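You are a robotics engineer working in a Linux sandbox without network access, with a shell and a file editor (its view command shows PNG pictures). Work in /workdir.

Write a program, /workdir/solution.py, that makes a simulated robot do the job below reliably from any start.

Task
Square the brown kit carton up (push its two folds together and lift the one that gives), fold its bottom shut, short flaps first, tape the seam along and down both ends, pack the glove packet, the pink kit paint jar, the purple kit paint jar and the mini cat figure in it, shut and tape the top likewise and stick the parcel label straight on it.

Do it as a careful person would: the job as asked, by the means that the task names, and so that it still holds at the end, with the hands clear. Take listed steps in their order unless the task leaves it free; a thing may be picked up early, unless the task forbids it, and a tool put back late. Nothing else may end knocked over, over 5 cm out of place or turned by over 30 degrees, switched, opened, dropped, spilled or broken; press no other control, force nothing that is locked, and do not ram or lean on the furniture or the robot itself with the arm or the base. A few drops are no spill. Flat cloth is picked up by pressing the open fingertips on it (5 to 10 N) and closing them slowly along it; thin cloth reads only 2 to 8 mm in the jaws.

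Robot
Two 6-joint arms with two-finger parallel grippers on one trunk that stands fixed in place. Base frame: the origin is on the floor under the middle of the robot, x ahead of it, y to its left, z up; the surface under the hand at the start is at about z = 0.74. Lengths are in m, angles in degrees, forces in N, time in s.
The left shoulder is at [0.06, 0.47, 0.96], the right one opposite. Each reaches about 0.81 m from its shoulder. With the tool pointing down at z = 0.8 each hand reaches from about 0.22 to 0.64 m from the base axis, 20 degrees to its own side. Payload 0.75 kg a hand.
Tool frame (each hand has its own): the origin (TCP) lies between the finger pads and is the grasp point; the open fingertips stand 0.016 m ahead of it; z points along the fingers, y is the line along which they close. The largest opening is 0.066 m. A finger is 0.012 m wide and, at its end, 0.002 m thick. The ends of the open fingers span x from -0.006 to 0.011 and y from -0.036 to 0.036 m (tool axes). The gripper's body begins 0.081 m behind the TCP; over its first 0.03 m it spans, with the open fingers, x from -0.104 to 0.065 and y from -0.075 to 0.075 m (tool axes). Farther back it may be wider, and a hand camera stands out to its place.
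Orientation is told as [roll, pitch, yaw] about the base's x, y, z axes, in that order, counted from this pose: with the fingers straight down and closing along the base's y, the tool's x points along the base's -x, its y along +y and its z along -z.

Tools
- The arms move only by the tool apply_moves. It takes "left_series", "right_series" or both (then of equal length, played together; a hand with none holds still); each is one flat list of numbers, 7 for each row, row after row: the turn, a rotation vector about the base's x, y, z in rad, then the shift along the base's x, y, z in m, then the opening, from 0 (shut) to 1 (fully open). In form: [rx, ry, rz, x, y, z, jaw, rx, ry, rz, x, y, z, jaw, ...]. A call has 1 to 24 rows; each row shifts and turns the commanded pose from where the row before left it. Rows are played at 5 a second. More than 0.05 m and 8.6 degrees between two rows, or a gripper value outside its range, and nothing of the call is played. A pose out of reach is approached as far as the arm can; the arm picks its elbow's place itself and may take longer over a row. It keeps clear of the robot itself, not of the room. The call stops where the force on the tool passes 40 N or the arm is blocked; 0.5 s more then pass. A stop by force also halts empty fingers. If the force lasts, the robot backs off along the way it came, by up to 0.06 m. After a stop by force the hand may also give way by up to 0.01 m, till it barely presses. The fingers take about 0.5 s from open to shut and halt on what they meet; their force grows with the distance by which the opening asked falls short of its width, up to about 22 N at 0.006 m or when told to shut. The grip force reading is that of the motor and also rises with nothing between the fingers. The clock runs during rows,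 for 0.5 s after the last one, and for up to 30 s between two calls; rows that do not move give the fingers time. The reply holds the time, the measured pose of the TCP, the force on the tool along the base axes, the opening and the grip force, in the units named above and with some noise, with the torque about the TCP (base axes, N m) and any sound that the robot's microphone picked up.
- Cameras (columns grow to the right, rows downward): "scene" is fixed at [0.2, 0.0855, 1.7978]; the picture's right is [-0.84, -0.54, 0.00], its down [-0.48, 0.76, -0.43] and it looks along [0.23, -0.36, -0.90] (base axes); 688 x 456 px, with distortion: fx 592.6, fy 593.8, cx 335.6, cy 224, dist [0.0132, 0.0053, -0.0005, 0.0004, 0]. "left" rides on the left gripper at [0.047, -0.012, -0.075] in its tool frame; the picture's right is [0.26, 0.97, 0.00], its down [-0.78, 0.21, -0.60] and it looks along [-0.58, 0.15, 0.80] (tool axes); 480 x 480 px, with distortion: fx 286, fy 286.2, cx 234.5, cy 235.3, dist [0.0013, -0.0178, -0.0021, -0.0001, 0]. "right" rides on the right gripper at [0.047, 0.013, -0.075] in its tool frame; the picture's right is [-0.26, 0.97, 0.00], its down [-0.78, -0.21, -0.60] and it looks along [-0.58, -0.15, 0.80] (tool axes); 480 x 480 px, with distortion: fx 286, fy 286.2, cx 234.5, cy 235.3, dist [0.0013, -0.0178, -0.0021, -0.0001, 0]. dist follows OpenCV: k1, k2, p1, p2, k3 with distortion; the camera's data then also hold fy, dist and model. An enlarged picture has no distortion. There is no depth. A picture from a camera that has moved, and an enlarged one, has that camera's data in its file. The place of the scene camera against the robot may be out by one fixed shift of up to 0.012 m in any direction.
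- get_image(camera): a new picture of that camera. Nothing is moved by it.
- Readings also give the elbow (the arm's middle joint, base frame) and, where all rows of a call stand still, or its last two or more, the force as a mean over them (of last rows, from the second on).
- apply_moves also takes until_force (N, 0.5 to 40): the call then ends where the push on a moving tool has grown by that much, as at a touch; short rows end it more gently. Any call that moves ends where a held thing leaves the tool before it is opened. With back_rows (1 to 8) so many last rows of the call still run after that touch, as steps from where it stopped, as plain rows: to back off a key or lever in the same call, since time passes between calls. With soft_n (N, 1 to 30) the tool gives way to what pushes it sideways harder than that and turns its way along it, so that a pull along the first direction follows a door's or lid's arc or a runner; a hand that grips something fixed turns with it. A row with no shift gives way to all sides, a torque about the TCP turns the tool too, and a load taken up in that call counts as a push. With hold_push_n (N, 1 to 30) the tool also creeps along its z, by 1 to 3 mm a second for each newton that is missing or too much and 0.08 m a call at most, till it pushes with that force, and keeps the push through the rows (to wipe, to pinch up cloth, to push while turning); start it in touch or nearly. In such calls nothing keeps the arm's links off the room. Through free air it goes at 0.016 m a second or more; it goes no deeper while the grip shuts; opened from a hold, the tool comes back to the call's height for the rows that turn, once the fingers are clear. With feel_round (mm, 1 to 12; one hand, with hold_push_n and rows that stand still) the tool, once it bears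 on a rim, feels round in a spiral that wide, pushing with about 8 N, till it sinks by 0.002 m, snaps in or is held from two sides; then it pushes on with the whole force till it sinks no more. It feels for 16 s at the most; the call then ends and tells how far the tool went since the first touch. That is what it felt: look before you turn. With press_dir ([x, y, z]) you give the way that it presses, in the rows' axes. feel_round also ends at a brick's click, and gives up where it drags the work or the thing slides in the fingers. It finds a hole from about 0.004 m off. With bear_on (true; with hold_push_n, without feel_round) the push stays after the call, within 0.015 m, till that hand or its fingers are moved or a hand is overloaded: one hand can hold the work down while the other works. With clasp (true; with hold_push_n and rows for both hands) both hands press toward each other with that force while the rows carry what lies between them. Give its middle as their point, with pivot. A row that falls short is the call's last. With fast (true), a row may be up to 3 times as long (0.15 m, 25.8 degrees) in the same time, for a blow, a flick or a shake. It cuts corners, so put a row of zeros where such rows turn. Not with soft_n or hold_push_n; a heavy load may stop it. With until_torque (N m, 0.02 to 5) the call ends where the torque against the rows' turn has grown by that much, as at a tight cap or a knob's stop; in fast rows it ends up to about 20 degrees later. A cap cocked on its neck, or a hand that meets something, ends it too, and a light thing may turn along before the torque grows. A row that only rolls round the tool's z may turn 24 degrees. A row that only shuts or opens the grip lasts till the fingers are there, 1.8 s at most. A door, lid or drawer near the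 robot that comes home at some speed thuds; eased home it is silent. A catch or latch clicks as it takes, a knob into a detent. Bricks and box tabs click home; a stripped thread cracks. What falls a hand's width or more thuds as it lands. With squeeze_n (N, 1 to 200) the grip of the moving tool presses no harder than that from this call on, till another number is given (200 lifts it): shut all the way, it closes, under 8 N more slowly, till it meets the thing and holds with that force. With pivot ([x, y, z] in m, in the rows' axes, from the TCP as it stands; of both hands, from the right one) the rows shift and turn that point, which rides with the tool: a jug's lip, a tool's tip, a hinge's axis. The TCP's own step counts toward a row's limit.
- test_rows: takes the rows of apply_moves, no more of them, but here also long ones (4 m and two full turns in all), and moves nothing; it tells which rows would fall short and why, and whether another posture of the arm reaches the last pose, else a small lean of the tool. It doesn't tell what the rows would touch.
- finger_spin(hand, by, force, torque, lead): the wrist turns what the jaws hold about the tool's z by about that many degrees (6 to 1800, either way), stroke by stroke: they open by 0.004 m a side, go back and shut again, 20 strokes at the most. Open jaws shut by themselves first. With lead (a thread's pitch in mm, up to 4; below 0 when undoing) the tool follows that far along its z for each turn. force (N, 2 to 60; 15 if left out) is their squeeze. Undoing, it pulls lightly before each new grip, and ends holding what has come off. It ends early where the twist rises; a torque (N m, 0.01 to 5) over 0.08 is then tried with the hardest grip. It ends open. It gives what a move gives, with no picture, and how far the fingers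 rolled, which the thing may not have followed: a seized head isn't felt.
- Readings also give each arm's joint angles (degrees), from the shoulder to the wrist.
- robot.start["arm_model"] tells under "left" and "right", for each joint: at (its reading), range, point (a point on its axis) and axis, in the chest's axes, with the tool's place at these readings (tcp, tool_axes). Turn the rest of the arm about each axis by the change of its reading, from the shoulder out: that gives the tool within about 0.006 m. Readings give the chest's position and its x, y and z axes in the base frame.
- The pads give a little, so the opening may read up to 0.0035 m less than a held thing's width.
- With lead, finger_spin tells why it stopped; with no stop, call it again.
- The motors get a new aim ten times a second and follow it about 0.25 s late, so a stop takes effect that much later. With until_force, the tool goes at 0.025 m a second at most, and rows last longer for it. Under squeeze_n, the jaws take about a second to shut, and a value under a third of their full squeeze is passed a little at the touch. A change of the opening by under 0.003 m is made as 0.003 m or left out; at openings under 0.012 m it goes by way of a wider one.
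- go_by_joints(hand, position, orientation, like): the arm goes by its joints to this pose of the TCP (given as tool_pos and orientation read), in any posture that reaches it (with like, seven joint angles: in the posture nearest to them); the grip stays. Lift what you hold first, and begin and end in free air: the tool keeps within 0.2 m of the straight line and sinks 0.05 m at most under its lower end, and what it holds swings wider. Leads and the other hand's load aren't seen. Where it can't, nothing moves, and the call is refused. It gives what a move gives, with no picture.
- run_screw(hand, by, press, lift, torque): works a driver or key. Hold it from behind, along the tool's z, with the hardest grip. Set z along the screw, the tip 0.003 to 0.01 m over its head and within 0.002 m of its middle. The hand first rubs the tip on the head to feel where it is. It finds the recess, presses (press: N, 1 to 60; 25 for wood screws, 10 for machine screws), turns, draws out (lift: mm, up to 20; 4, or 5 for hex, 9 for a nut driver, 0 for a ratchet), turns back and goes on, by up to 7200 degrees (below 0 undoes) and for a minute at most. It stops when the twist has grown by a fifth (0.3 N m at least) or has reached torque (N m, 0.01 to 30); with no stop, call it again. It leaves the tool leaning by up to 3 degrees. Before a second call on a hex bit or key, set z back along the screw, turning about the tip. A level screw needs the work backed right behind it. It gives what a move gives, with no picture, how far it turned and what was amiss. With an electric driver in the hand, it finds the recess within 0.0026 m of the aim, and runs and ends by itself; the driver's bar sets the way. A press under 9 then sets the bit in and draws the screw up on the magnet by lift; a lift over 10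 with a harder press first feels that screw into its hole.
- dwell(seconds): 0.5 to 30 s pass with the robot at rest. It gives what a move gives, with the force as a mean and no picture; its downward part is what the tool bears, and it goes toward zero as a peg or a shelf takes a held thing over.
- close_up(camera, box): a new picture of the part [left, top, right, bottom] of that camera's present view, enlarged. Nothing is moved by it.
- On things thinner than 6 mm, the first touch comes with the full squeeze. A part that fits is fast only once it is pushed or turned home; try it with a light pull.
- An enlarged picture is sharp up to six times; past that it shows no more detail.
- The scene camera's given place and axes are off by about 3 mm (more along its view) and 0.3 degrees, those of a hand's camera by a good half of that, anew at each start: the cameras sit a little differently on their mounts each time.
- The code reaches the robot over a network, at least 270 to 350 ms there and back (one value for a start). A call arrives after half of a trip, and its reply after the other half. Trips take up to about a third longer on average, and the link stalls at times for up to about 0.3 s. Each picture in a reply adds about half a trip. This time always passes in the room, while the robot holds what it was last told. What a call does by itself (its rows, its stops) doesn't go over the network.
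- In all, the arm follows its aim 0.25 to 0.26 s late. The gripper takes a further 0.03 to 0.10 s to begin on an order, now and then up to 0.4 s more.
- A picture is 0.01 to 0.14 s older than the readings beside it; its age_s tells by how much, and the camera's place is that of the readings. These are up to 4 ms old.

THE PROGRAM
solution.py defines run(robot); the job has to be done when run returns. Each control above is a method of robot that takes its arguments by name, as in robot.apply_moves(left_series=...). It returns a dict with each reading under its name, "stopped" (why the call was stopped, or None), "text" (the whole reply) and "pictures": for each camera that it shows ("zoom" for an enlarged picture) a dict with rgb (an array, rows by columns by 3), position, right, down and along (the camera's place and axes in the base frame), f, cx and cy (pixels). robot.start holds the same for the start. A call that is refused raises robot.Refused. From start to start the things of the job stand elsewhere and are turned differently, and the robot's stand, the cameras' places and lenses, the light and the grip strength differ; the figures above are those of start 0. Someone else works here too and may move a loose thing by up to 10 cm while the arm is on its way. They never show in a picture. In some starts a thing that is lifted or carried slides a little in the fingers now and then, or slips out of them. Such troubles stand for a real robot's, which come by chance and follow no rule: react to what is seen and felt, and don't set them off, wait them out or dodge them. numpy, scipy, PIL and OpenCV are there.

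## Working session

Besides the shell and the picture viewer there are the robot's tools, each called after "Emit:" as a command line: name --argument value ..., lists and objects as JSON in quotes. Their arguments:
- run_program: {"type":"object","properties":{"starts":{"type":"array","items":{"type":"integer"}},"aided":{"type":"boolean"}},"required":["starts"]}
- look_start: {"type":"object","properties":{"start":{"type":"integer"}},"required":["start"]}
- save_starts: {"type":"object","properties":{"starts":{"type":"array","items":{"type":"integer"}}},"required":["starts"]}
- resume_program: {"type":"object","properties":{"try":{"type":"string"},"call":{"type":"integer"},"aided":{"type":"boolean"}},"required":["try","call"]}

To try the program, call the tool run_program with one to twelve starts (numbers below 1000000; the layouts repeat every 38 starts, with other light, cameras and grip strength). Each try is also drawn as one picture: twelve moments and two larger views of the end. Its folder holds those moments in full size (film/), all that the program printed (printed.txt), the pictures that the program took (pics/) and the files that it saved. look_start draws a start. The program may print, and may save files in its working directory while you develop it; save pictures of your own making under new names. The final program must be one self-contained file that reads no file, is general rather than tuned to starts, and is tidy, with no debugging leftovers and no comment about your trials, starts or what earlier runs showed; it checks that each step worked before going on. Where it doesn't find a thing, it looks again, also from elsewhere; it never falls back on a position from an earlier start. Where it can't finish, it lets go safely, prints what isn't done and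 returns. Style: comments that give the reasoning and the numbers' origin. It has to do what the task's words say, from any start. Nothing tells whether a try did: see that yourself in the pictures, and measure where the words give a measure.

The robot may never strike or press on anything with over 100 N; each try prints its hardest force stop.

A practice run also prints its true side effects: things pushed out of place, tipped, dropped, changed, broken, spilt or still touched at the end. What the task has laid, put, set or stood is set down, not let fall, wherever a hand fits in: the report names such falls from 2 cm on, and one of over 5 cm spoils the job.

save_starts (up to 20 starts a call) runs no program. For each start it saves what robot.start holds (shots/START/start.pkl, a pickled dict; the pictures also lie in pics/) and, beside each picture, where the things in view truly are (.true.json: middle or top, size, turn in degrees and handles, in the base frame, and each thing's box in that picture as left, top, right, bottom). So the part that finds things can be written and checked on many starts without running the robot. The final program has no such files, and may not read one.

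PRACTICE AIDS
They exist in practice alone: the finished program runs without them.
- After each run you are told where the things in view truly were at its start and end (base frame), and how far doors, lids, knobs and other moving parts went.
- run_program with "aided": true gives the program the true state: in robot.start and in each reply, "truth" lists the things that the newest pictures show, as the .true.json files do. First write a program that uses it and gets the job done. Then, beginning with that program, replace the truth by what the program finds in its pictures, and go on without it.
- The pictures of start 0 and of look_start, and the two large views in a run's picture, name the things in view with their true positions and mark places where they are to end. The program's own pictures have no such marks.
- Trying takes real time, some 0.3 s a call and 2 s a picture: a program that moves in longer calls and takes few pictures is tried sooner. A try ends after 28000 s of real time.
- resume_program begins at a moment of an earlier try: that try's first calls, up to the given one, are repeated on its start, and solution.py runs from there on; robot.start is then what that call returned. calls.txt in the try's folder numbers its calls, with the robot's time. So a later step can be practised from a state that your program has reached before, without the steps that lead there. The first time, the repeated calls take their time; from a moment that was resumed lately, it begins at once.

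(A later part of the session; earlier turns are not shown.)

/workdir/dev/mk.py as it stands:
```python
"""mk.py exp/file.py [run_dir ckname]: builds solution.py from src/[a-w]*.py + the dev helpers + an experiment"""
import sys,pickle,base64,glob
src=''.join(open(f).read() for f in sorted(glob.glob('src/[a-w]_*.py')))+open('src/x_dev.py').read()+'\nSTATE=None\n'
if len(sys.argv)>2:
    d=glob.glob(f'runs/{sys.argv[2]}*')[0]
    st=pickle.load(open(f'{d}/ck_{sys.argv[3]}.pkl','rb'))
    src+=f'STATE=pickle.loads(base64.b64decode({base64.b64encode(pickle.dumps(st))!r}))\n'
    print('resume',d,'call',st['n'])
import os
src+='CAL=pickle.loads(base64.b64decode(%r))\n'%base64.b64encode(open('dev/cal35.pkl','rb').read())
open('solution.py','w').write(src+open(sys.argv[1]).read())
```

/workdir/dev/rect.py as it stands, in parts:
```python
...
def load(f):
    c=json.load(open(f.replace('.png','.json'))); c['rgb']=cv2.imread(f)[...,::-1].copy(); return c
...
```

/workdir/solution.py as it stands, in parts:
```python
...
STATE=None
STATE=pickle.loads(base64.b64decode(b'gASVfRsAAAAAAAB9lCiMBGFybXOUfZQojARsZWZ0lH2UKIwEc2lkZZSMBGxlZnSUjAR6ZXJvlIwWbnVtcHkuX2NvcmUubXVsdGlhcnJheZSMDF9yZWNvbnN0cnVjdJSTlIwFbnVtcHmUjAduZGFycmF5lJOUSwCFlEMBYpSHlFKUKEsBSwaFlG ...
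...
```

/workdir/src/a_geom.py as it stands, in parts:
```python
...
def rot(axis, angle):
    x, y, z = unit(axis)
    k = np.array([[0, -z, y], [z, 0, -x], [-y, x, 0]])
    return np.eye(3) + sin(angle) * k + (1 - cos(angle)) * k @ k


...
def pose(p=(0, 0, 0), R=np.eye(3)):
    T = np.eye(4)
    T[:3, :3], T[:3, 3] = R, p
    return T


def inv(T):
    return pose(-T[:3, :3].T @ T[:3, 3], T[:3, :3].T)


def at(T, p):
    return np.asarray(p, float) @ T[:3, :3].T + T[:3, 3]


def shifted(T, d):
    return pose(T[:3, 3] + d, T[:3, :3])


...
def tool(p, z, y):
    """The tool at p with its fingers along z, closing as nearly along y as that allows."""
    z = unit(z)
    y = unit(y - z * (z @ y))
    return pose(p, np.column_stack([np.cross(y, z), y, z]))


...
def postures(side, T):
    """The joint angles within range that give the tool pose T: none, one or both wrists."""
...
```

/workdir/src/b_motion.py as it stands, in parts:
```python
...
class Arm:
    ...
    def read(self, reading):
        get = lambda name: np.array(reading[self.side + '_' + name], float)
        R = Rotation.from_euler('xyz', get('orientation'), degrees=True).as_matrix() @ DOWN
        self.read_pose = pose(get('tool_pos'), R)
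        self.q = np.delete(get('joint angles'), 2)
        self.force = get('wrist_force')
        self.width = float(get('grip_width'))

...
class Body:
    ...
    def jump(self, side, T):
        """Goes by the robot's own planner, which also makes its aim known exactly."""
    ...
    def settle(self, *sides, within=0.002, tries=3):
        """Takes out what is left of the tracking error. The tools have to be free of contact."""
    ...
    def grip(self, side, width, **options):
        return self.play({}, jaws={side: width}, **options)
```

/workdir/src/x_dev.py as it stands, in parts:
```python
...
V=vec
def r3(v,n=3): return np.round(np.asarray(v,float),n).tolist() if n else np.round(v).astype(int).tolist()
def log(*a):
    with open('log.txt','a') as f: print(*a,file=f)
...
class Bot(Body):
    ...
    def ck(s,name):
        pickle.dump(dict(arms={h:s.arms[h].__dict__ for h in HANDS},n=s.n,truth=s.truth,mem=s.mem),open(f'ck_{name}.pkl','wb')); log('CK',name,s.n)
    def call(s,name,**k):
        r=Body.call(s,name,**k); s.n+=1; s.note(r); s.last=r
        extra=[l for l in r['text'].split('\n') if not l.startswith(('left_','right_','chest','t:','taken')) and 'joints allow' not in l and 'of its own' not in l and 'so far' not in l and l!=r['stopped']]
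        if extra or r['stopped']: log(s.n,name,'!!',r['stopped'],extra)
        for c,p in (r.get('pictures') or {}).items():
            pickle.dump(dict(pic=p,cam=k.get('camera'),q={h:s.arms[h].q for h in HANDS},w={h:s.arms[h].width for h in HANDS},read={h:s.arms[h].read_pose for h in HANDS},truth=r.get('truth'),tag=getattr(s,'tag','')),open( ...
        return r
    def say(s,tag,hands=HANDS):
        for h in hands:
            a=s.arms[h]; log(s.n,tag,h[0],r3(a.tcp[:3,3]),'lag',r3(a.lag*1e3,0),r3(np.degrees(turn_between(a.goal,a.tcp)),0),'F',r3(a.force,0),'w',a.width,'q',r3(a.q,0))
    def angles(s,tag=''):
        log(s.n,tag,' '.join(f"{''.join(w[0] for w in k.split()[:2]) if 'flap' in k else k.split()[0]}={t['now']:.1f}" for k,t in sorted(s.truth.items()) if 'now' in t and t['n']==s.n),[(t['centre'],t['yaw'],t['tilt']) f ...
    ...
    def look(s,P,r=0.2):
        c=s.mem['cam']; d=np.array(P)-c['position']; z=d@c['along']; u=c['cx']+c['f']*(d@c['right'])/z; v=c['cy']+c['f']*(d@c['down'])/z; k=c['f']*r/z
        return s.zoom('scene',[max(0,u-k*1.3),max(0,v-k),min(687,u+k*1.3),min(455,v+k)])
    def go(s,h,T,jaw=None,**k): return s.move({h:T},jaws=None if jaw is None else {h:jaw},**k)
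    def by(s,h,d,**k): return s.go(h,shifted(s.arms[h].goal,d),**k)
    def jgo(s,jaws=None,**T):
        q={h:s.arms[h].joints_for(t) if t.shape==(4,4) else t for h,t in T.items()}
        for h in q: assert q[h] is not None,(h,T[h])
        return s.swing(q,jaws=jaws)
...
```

View /workdir/runs/037_start35/film.png

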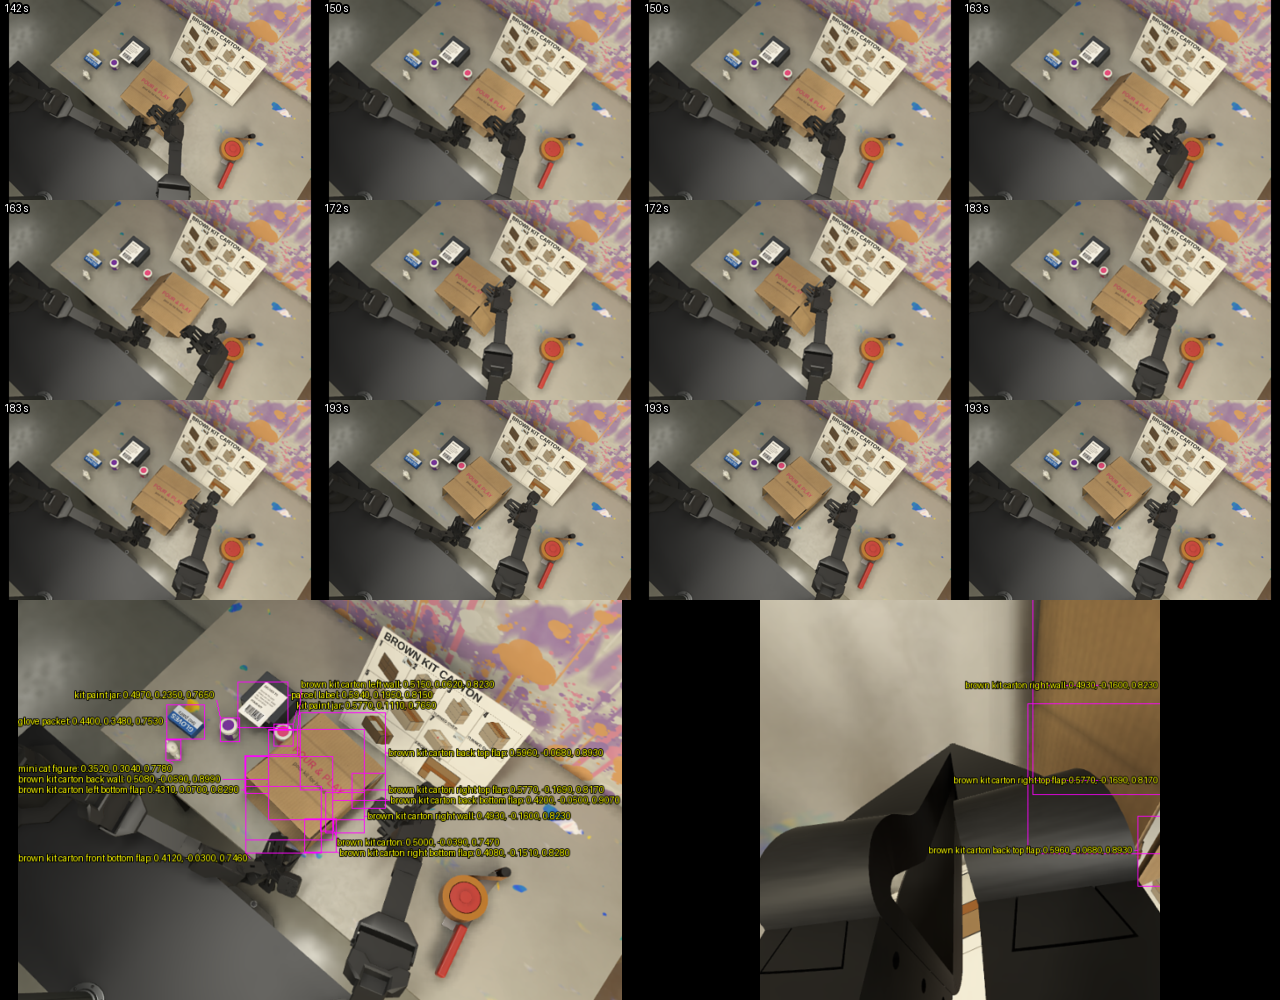

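```bash
cd /workdir; python3 - <<'EOF'
import pickle
st=pickle.load(open('runs/037_start35/ck_sq.pkl','rb'))
for k in ['brown kit carton','inside top','right wall','back bottom flap','parcel label','label feeder','red tape gun','mini cat figure','glove packet','kit paint jar']:
    print(k,st['truth'].get(k))
print(list(st['truth']))
EOF
```

```text
brown kit carton {'name': 'brown kit carton', 'centre': [0.5, -0.039, 0.747], 'size': [0.22, 0.101, 0.004], 'yaw': -96.0, 'tilt': 4, 'foot_top_z': [0.742, 0.752], 'n': 110}
inside top None
right wall {'name': 'brown kit carton right wall', 'centre': [0.493, -0.16, 0.823], 'moves': 'turns', 'axis': [-0.99, 0.1, 0.06], 'pivot': [0.489, -0.149, 0.749], 'now': 82.7, 'shut_open': [90.0, 0.0], 'n': 110}
back bottom flap {'name': 'brown kit carton back bottom flap', 'centre': [0.42, -0.05, 0.907], 'handles': [[0.387, -0.083, 0.911]], 'moves': 'turns', 'axis': [-0.1, -0.99, 0.0], 'pivot': [0.457, -0.054, 0.902], 'now': -4.3, 'shut_open': [90.0, 0.0], 'n': 110}
parcel label {'name': 'parcel label', 'centre': [0.594, 0.195, 0.815], 'size': [0.076, 0.114, 0.0], 'yaw': -90.0, 'tilt': 0, 'foot_top_z': [0.814, 0.816], 'n': 110}
label feeder {'name': 'label feeder', 'centre': [0.62, 0.195, 0.777], 'size': [0.12, 0.118, 0.075], 'yaw': -90.0, 'tilt': 0, 'foot_top_z': [0.74, 0.815], 'n': 11}
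red tape gun {'name': 'red tape gun', 'centre': [0.488, -0.526, 0.769], 'size': [0.307, 0.125, 0.058], 'yaw': 10.0, 'tilt': 0, 'foot_top_z': [0.74, 0.798], 'handles': [[0.399, -0.559, 0.769]], 'n': 110}
mini cat figure {'name': 'mini cat figure', 'centre': [0.352, 0.304, 0.778], 'size': [0.048, 0.031, 0.077], 'yaw': -99.0, 'tilt': 0, 'foot_top_z': [0.74, 0.817], 'n': 110}
glove packet {'name': 'glove packet', 'centre': [0.44, 0.348, 0.753], 'size': [0.09, 0.048, 0.026], 'yaw': 91.0, 'tilt': 0, 'foot_top_z': [0.74, 0.766], 'n': 110}
kit paint jar {'name': 'kit paint jar', 'centre': [0.497, 0.235, 0.765], 'size': [0.048, 0.048, 0.05], 'yaw': 35.0, 'tilt': 0, 'foot_top_z': [0.74, 0.79], 'n': 110}
['brown kit carton', 'glove packet', 'inside', 'kit paint jar', 'kit paint jar2', 'mini cat figure', 'parcel label', 'left bottom flap', 'front bottom flap', 'label feeder', 'back bottom flap', 'left wall', 'back wall', 'left top flap', 'front top flap', 'back top flap', 'red tape gun', 'right wall', 'right bottom flap', 'right top flap', 'leaflet']
```

```bash
cd /workdir; cat >> src/x_dev.py <<'EOF'
def true_box(b):
    """x: left wall->right wall, y: toward the front wall, z: bottom->top; origin: middle of the body"""
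    N={'brown kit carton':('centre',(0,0.07675,0))}
    for w,p in (('front',(0,0.075)),('back',(0,-0.075)),('left',(-0.11,0)),('right',(0.11,0))):
        h=0.051 if w in ('front','back') else 0.047
        N[w+' top flap']=('pivot',(*p,h)); N[w+' bottom flap']=('pivot',(*p,-h))
        if w!='front': N[w+' wall']=('centre',(p[0]*1.016,p[1]*1.023,0))
    A,B=zip(*[(v[1],b.truth[k][v[0]]) for k,v in N.items() if k in b.truth and b.truth[k]['n']==b.n]); A,B=np.array(A),np.array(B)
    R=Rotation.align_vectors(B-B.mean(0),A-A.mean(0))[0].as_matrix()
    return pose(B.mean(0)-R@A.mean(0),R)
def hand(tip,z,y,c=(0.003,0,0.016)):
    T=tool(tip,z,y); return shifted(T,-T[:3,:3]@V(*c))
def sbox(b,tag=''):
    B=true_box(b); log(b.n,tag,'box',r3(B[:3,3]),'x',r3(B[:3,0],2),'z',r3(B[:3,2],2)); return B
EOF
cat > exp/e15.py <<'EOF'
def run(robot):
    b=Bot(robot,STATE)
    def W(tag): b.say(tag,['right']); b.angles(); return sbox(b)
    b.look((0.45,-0.05,0.8),0.3); B=sbox(b)
    if B[2,3]<0.8: B=pose(V(0.503,-0.049,0.823),np.column_stack([rot(Z,-96)@X,-Z,rot(Z,-6)@X]))
    e,f,t=B[:3,:3].T
    b.by('left',V(-0.03,0,0.05)); b.by('left',V(0,0.1,0.15)); b.jgo(left=tool((0.3,0.3,1.0),-Z,Y))
    b.by('right',V(-0.02,-0.08,0.12))
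    tip=at(B,(0,-0.0768,-0.085))+0.003*Z
    G=hand(tip,t-0.5*e,Z); log([r3(q,0) for q in postures('right',G)])
    b.jump('right',shifted(G,-0.07*t-0.0*e+0.12*Z)); b.grip('right',0.045); b.go('right',shifted(G,-0.07*t)); b.settle('right'); b.go('right',G); b.settle('right'); b.grip('right',0,rest=3); W('pinch'); b.ck('pinch')
    H=inv(B)@G
    B1=shifted(B,V(-0.06,-0.08,0.10))
    B2=pose(B1[:3,3],np.column_stack([-Y,-X,-Z]))
    B3=pose(V(0.42,-0.2,0.90),np.column_stack([-X,Y,-Z]))
    b.go('right',B1@H); W('up'); b.go('right',B2@H); W('vertical'); b.look(B2[:3,3],0.3); b.go('right',B3@H); W('turned'); b.look(B3[:3,3],0.3); b.ck('air')
    b.by('right',-Z*0.033,speed=0.04); W('down'); b.grip('right',0.04,rest=3); W('open'); b.by('right',Z*0.1); W('away'); b.look(B3[:3,3],0.3); b.ck('stand')
EOF
python3 dev/mk.py exp/e15.py 037 sq;  python3 dev/dry.py 35; cat /tmp/dry/log.txt | cut -c1-200 | grep -v bb=
```

```text
resume runs/037_start35 call 110
111 close_up !! None ['']
111  box [0.461, -0.164, 0.708] x [-0.24, -0.66, -0.71] z [0.93, 0.04, -0.36]
112 apply_moves !! None ['']
113 apply_moves !! None ['']
114 apply_moves !! None ['']
115 apply_moves !! None ['']
[[66, 38, 111, -130, 69, -113], [66, 38, 111, 50, -69, 67]]
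116 go_by_joints !! None ['']
117 apply_moves !! None ['']
118 apply_moves !! None ['']
119 apply_moves !! None ['']
120 apply_moves !! None ['']
121 apply_moves !! None ['']
121 pinch r [0.405, -0.048, 0.903] lag [0, 0, 0] [0, 0, 0] F [0, 0, 0] w 0.0 q [67, 39, 110, 46, -68, 63]
121  box [0.461, -0.164, 0.708] x [-0.24, -0.66, -0.71] z [0.93, 0.04, -0.36]
CK pinch 121
122 apply_moves !! None ['']
122 up r [0.345, -0.128, 1.003] lag [0, 0, 0] [0, 0, 0] F [0, 0, 0] w 0.0 q [71, 11, 133, 52, -67, 57]
122  box [0.461, -0.164, 0.708] x [-0.24, -0.66, -0.71] z [0.93, 0.04, -0.36]Traceback (most recent call last):
  File "/workdir/dev/dry.py", line 38, in <module>
    r=Robot(); G['run'](r); print('dry ok',r.n,'calls',r.rows,'rows',r.bad,'bad')
               ~~~~~~~~^^^
  File "solution.py", line 500, in run
    b.go('right',B1@H); W('up'); b.go('right',B2@H); W('vertical'); b.look(B2[:3,3],0.3); b.go('right',B3@H); W('turned'); b.look(B3[:3,3],0.3); b.ck('air')
                                 ~~~~^^^^^^^^^^^^^^
  File "solution.py", line 443, in go
    def go(s,h,T,jaw=None,**k): return s.move({h:T},jaws=None if jaw is None else {h:jaw},**k)
                                       ~~~~~~^^^^^^^^^^^^^^^^^^^^^^^^^^^^^^^^^^^^^^^^^^^^^^^^^
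  File "solution.py", line 265, in move
    raise Trouble(f'the {side} hand cannot reach {np.round(T[:3, 3], 2)}')
Trouble: the right hand cannot reach [ 0.52 -0.14  1.02]
```

```bash
cd /workdir; python3 - <<'EOF'
s=open('exp/e15.py').read()
s=s.replace("b.jump('right',shifted(G,-0.07*t-0.0*e+0.12*Z))","b.right.aim=V(66,38,111,50,-69,67); b.jump('right',shifted(G,-0.07*t+0.12*Z))")
s=s.replace("b.go('right',B2@H)","b.jump('right',B2@H)").replace("B1=shifted(B,V(-0.06,-0.08,0.10))","B1=shifted(B,V(-0.08,-0.15,0.12))")
open('exp/e15.py','w').write(s)
s=open('src/x_dev.py').read()
s=s.replace("if not l.startswith(('left_'","if l and not l.startswith(('left_'")
open('src/x_dev.py','w').write(s)
EOF
python3 dev/mk.py exp/e15.py 037 sq;  python3 dev/dry.py 35; cat /tmp/dry/log.txt | cut -c1-200 | grep ' r \['
```

```text
resume runs/037_start35 call 110
121 pinch r [0.405, -0.048, 0.903] lag [0, 0, 0] [0, 0, 0] F [0, 0, 0] w 0.0 q [67, 39, 110, 46, -68, 63]
122 up r [0.325, -0.198, 1.023] lag [0, 0, 0] [0, 0, 0] F [0, 0, 0] w 0.0 q [70, -3, 147, 50, -66, 58]
123 vertical r [0.503, -0.209, 1.041] lag [0, 0, 0] [0, 0, 0] F [0, 0, 0] w 0.0 q [23, 25, 63, 21, 83, 107]Traceback (most recent call last):
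  File "/workdir/dev/dry.py", line 38, in <module>
    r=Robot(); G['run'](r); print('dry ok',r.n,'calls',r.rows,'rows',r.bad,'bad')
               ~~~~~~~~^^^
  File "solution.py", line 500, in run
    b.go('right',B1@H); W('up'); b.jump('right',B2@H); W('vertical'); b.look(B2[:3,3],0.3); b.go('right',B3@H); W('turned'); b.look(B3[:3,3],0.3); b.ck('air')
                                                                                            ~~~~^^^^^^^^^^^^^^
  File "solution.py", line 443, in go
    def go(s,h,T,jaw=None,**k): return s.move({h:T},jaws=None if jaw is None else {h:jaw},**k)
                                       ~~~~~~^^^^^^^^^^^^^^^^^^^^^^^^^^^^^^^^^^^^^^^^^^^^^^^^^
  File "solution.py", line 265, in move
    raise Trouble(f'the {side} hand cannot reach {np.round(T[:3, 3], 2)}')
Trouble: the right hand cannot reach [ 0.41 -0.28  1.  ]
```

```bash
cd /workdir; ls; ls exp src dev runs | head -120
```

```text
dev
exp
old
pics
runs
shots
solution.py
src
start0
v
dev:
cal1.py
cal35.pkl
dry.py
fit1.py
fit2.py
last.sh
layouts.py
lib.py
mk.py
mont.py
rect.py

exp:
e1.py
e10.py
e11.py
e12.py
e13.py
e14.py
e15.py
e2.py
e3.py
e4.py
e5.py
e6.py
e7.py
e8.py
e9.py

runs:
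002_start1
004_start4
005_start4
006_start4
007_start4
008_start4
009_start4
010_start4
011_start4
012_start35
013_start30
013_start31
013_start32
014_start30
014_start32
015_start35
016_start35
017_start35
018_start35
019_start35
020_start35
021_start35
022_start35
023_start35
024_start35
025_start35
026_start35
027_start35
028_start35
029_start35
030_start35
031_start35
032_start35
033_start35
034_start35
035_start35
036_start35
037_start35

src:
a_geom.py
b_motion.py
c_vision.py
x_dev.py
```

```bash
cd /workdir; cat src/a_geom.py src/b_motion.py
```

```text
import cv2
import numpy as np
from scipy import ndimage
from scipy.optimize import least_squares
from scipy.spatial.transform import Rotation

# ---------------------------------------------------------------- geometry
# Poses are 4 x 4 matrices in the base frame; lengths are in m and angles in degrees.

X, Y, Z = np.eye(3)
TABLE = 0.74
HANDS = ('left', 'right')
DOWN = np.diag([-1.0, 1.0, -1.0])  # the tool's axes at orientation [0, 0, 0]


def vec(*a):
    return np.array(a, float)


def norm(v):
    return float(np.linalg.norm(v))


def unit(v):
    return np.asarray(v, float) / norm(v)


def cos(a):
    return np.cos(np.radians(a))


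def sin(a):
    return np.sin(np.radians(a))


def wrap(a, period=360):
    return (a + period / 2) % period - period / 2


def heading(v):
    return float(np.degrees(np.arctan2(v[1], v[0])))


def rot(axis, angle):
    x, y, z = unit(axis)
    k = np.array([[0, -z, y], [z, 0, -x], [-y, x, 0]])
    return np.eye(3) + sin(angle) * k + (1 - cos(angle)) * k @ k


def spin(v):
    """The rotation of a rotation vector given in degrees."""
    return rot(v, norm(v)) if norm(v) > 1e-12 else np.eye(3)


def pose(p=(0, 0, 0), R=np.eye(3)):
    T = np.eye(4)
    T[:3, :3], T[:3, 3] = R, p
    return T


def inv(T):
    return pose(-T[:3, :3].T @ T[:3, 3], T[:3, :3].T)


def at(T, p):
    return np.asarray(p, float) @ T[:3, :3].T + T[:3, 3]


def shifted(T, d):
    return pose(T[:3, 3] + d, T[:3, :3])


def turned(T, axis, angle, about=None):
    about = T[:3, 3] if about is None else np.asarray(about, float)
    R = rot(axis, angle)
    return pose(about + R @ (T[:3, 3] - about), R @ T[:3, :3])


def tool(p, z, y):
    """The tool at p with its fingers along z, closing as nearly along y as that allows."""
    z = unit(z)
    y = unit(y - z * (z @ y))
    return pose(p, np.column_stack([np.cross(y, z), y, z]))


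def turn_between(A, B):
    """The rotation vector, in rad about the base's axes, that takes pose A to pose B."""
    return Rotation.from_matrix(B[:3, :3] @ A[:3, :3].T).as_rotvec()


def between(A, B, share):
    R = spin(share * np.degrees(turn_between(A, B))) @ A[:3, :3]
    return pose(A[:3, 3] + share * (B[:3, 3] - A[:3, 3]), R)


# ---------------------------------------------------------------- the arms
# Link lengths and joint ranges are those of robot.start["arm_model"]. Its third joint is
# fixed, which leaves six; the left arm is the mirror image of the right one.

SHOULDER = {'left': vec(0.06, 0.47, 0.96), 'right': vec(0.06, -0.47, 0.96)}
MIRROR = {'left': vec(-1, 1, 1, -1, 1, -1), 'right': np.ones(6)}
UPPER_ARM, FOREARM, HAND = np.hypot(0.3, 0.06), 0.3, 0.2
CRANK = np.degrees(np.arctan2(0.06, 0.3))
LOWEST = vec(-175, -104, 2, -175, -105, -175)
HIGHEST = vec(175, 70, 178, 175, 126, 175)


def links(side, q):
    """The tool's pose, the elbow, the wrist and the six joint axes at the joint angles q."""
    q = q * MIRROR[side]
    waist = rot(Z, q[0])
    elbow = SHOULDER[side] + waist @ rot(Y, q[1] + CRANK)[:, 2] * UPPER_ARM
    fore = waist @ rot(Y, q[1] + q[2])
    wrist = elbow + fore[:, 2] * FOREARM
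    rolled = fore @ rot(Z, q[3])
    R = rolled @ rot(Y, q[4]) @ rot(Z, q[5])
    axes = np.array([Z, waist[:, 1], waist[:, 1], fore[:, 2], rolled[:, 1], R[:, 2]])
    return pose(wrist + R[:, 2] * HAND, R), elbow, wrist, axes * MIRROR[side][:, None]


def fk(side, q):
    return links(side, q)[0]


def postures(side, T):
    """The joint angles within range that give the tool pose T: none, one or both wrists."""
    w = T[:3, 3] - HAND * T[:3, 2] - SHOULDER[side]
    c = (w @ w - UPPER_ARM ** 2 - FOREARM ** 2) / (2 * UPPER_ARM * FOREARM)
    if abs(c) > 1:
        return []
    bend = np.degrees(np.arccos(c))
    lean = heading([w[2], np.hypot(w[0], w[1])]) - heading([UPPER_ARM + FOREARM * c, FOREARM * sin(bend)])
    M = (rot(Z, heading(w)) @ rot(Y, lean + bend)).T @ T[:3, :3]
    a, b, c = heading(M[:, 2]), np.degrees(np.arccos(np.clip(M[2, 2], -1, 1))), heading([-M[2, 0], M[2, 1]])
    both = [vec(heading(w), lean - CRANK, bend + CRANK, *wrist) * MIRROR[side]
            for wrist in ((a, b, c), (wrap(a + 180), -b, wrap(c + 180)))]
    return [q for q in both if (q >= LOWEST).all() and (q <= HIGHEST).all()]


def ik(side, T, near):
    return min(postures(side, T), key=lambda q: np.abs(q - near).sum(), default=None)


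# ---------------------------------------------------------------- moving
# A soft joint rests short of its command by its friction and sags under the arm's weight.
# Both are added to the command beforehand. The figures, in degrees, are fits of commanded
# against read joint angles; the sag's are per metre of lever of the elbow, wrist and TCP.

FRICTION = vec(0.2, 1.03, 0.48, 0.32, 0.26, 0.27)
SAG = np.array([[0, 0, 0], [1.66, 0.88, 1.53], [0, 1.55, -0.48], [0, 0, 3.25], [0, 0, 0.9], [0, 0, 0]])
OPENING = 0.066


class Trouble(Exception):
    """A step can't go on as planned."""


class Arm:
    def __init__(self, side, reading):
        self.side = side
        self.zero = np.zeros(6)  # true minus read joint angles
        self.base = np.eye(4)  # takes the shoulder from its nominal place to its true one
        self.bias = np.zeros(6)  # tracking error that friction and sag don't explain
        self.way = np.zeros(6)  # the way each joint last moved, -1 to 1
        self.jaw = 1.0
        self.read(reading)
        self.restart()

    def read(self, reading):
        get = lambda name: np.array(reading[self.side + '_' + name], float)
        R = Rotation.from_euler('xyz', get('orientation'), degrees=True).as_matrix() @ DOWN
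        self.read_pose = pose(get('tool_pos'), R)
        self.q = np.delete(get('joint angles'), 2)
        self.force = get('wrist_force')
        self.width = float(get('grip_width'))

    def restart(self):
        """After a stop the robot's own aim lies where the tool is."""
        self.sent, self.aim = self.read_pose, self.q

    def true_pose(self, q):
        return self.base @ fk(self.side, q + self.zero)

    @property
    def tcp(self):
        return self.true_pose(self.q)

    @property
    def goal(self):
        return self.true_pose(self.aim)

    @property
    def lag(self):
        """How far the tool is held off its goal; the joints make about 1 N of each mm."""
        return self.tcp[:3, 3] - self.goal[:3, 3]

    def joints_for(self, T, near=None):
        q = ik(self.side, inv(self.base) @ T, self.aim if near is None else near)
        return None if q is None else q - self.zero

    def sag(self, q):
        T, elbow, wrist, axes = links(self.side, q)
        pivots = np.array([SHOULDER[self.side]] * 2 + [elbow] + [wrist] * 3)
        levers = [-np.cross(axes, p - pivots)[:, 2] for p in (elbow, wrist, T[:3, 3])]
        return (SAG * np.transpose(levers)).sum(1)

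    def command(self, q):
        """The pose to ask for so that the joints go on from their last aim to q."""
        self.way = np.clip(self.way + (q - self.aim) / 0.15, -1, 1)
        self.aim = q
        return fk(self.side, q + FRICTION * self.way - self.sag(q) - self.bias)


class Body:
    def __init__(self, robot):
        self.robot = robot
        self.arms = {side: Arm(side, robot.start) for side in HANDS}
        self.left, self.right = self.arms['left'], self.arms['right']

    def call(self, name, **arguments):
        reply = getattr(self.robot, name)(**arguments)
        if 'left_tool_pos' in reply:
            for arm in self.arms.values():
                arm.read(reply)
        return reply

    def play(self, tracks, jaws=None, rest=0, **options):
        """Plays lists of joint angles, one row each, and tells whether they ran to their end."""
        for side, jaw in (jaws or {}).items():
            self.arms[side].jaw = float(np.clip(jaw / OPENING, 0, 1))
        arms = [self.arms[side] for side in HANDS if side in tracks or side in (jaws or {})]
        count = max([len(track) for track in tracks.values()] + [1])
        rows = []
        for i in range(count):
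            poses = [arm.command(tracks[arm.side][i]) if arm.side in tracks else arm.sent for arm in arms]
            steps = [np.r_[turn_between(arm.sent, T), T[:3, 3] - arm.sent[:3, 3]] for arm, T in zip(arms, poses)]
            parts = int(max(max(norm(s[:3]) / 0.148, norm(s[3:]) / 0.049) for s in steps)) + 1
            rows += [[s / parts for s in steps]] * parts
            for arm, T in zip(arms, poses):
                arm.sent = T
        rows += [[np.zeros(6)] * len(arms)] * rest
        for first in range(0, len(rows), 24):
            series = {arm.side + '_series': [float(a) for row in rows[first:first + 24] for a in (*row[k], arm.jaw)]
                      for k, arm in enumerate(arms)}
            if self.call('apply_moves', **series, **options)['stopped']:
                for arm in arms:
                    arm.restart()
                return False
        return True

    def move(self, paths, speed=0.15, turn=35, **options):
        """Moves the tools in step along straight lines through the poses of their paths."""
        paths = {side: [path] if isinstance(path, np.ndarray) else path for side, path in paths.items()}
        last = {side: self.arms[side].goal for side in paths}
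        tracks = {side: [self.arms[side].aim] for side in paths}
        for poses in zip(*paths.values()):
            ends = dict(zip(paths, poses))
            seconds = max(max(norm(T[:3, 3] - last[side][:3, 3]) / speed,
                              np.degrees(norm(turn_between(last[side], T))) / turn) for side, T in ends.items())
            count = max(1, int(np.ceil(5 * seconds - 0.01)))
            for side, T in ends.items():
                for i in range(count):
                    q = self.arms[side].joints_for(between(last[side], T, (i + 1) / count), tracks[side][-1])
                    if q is None or np.abs(q - tracks[side][-1]).max() > 60:
                        raise Trouble(f'the {side} hand cannot reach {np.round(T[:3, 3], 2)}')
                    tracks[side].append(q)
            last = ends
        return self.play({side: track[1:] for side, track in tracks.items()}, **options)

    def swing(self, goals, **options):
        """Moves by straight lines in joint space, which pass through stretched wrists smoothly."""
        count = 1
        for side, q in goals.items():
            way = [fk(side, p) for p in np.linspace(self.arms[side].aim, q, 9)]
            length = max(norm(B[:3, 3] - A[:3, 3]) / 0.042 for A, B in zip(way, way[1:]))
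            turn = max(norm(turn_between(A, B)) / 0.135 for A, B in zip(way, way[1:]))
            count = max(count, int(8 * max(length, turn)) + 1, int(np.abs(q - self.arms[side].aim).max() / 10) + 1)
        tracks = {side: list(np.linspace(self.arms[side].aim, q, count + 1)[1:]) for side, q in goals.items()}
        return self.play(tracks, **options)

    def jump(self, side, T):
        """Goes by the robot's own planner, which also makes its aim known exactly."""
        arm = self.arms[side]
        q = arm.joints_for(T)
        arm.sent = arm.command(q)
        angles = Rotation.from_matrix(arm.sent[:3, :3] @ DOWN).as_euler('xyz', degrees=True)
        self.call('go_by_joints', hand=side, position=arm.sent[:3, 3].tolist(), orientation=angles.tolist(),
                  like=np.insert(q, 2, 0).tolist())

    def settle(self, *sides, within=0.002, tries=3):
        """Takes out what is left of the tracking error. The tools have to be free of contact."""
        for _ in range(tries):
            arms = [self.arms[side] for side in sides]
            arms = [arm for arm in arms if norm(arm.lag) > within or norm(turn_between(arm.tcp, arm.goal)) > 0.02]
            if not arms:
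                return
            for arm in arms:
                error = arm.q - arm.aim
                off = np.abs(error) > 0.12
                arm.bias = arm.bias + np.where(off, np.clip(error, -3, 3), 0) * np.where(error * arm.way < 0, 1, 0.7)
                arm.way = np.where(off, -np.sign(error), arm.way)
            self.play({arm.side: [arm.aim] for arm in arms})

    def grip(self, side, width, **options):
        return self.play({}, jaws={side: width}, **options)
```

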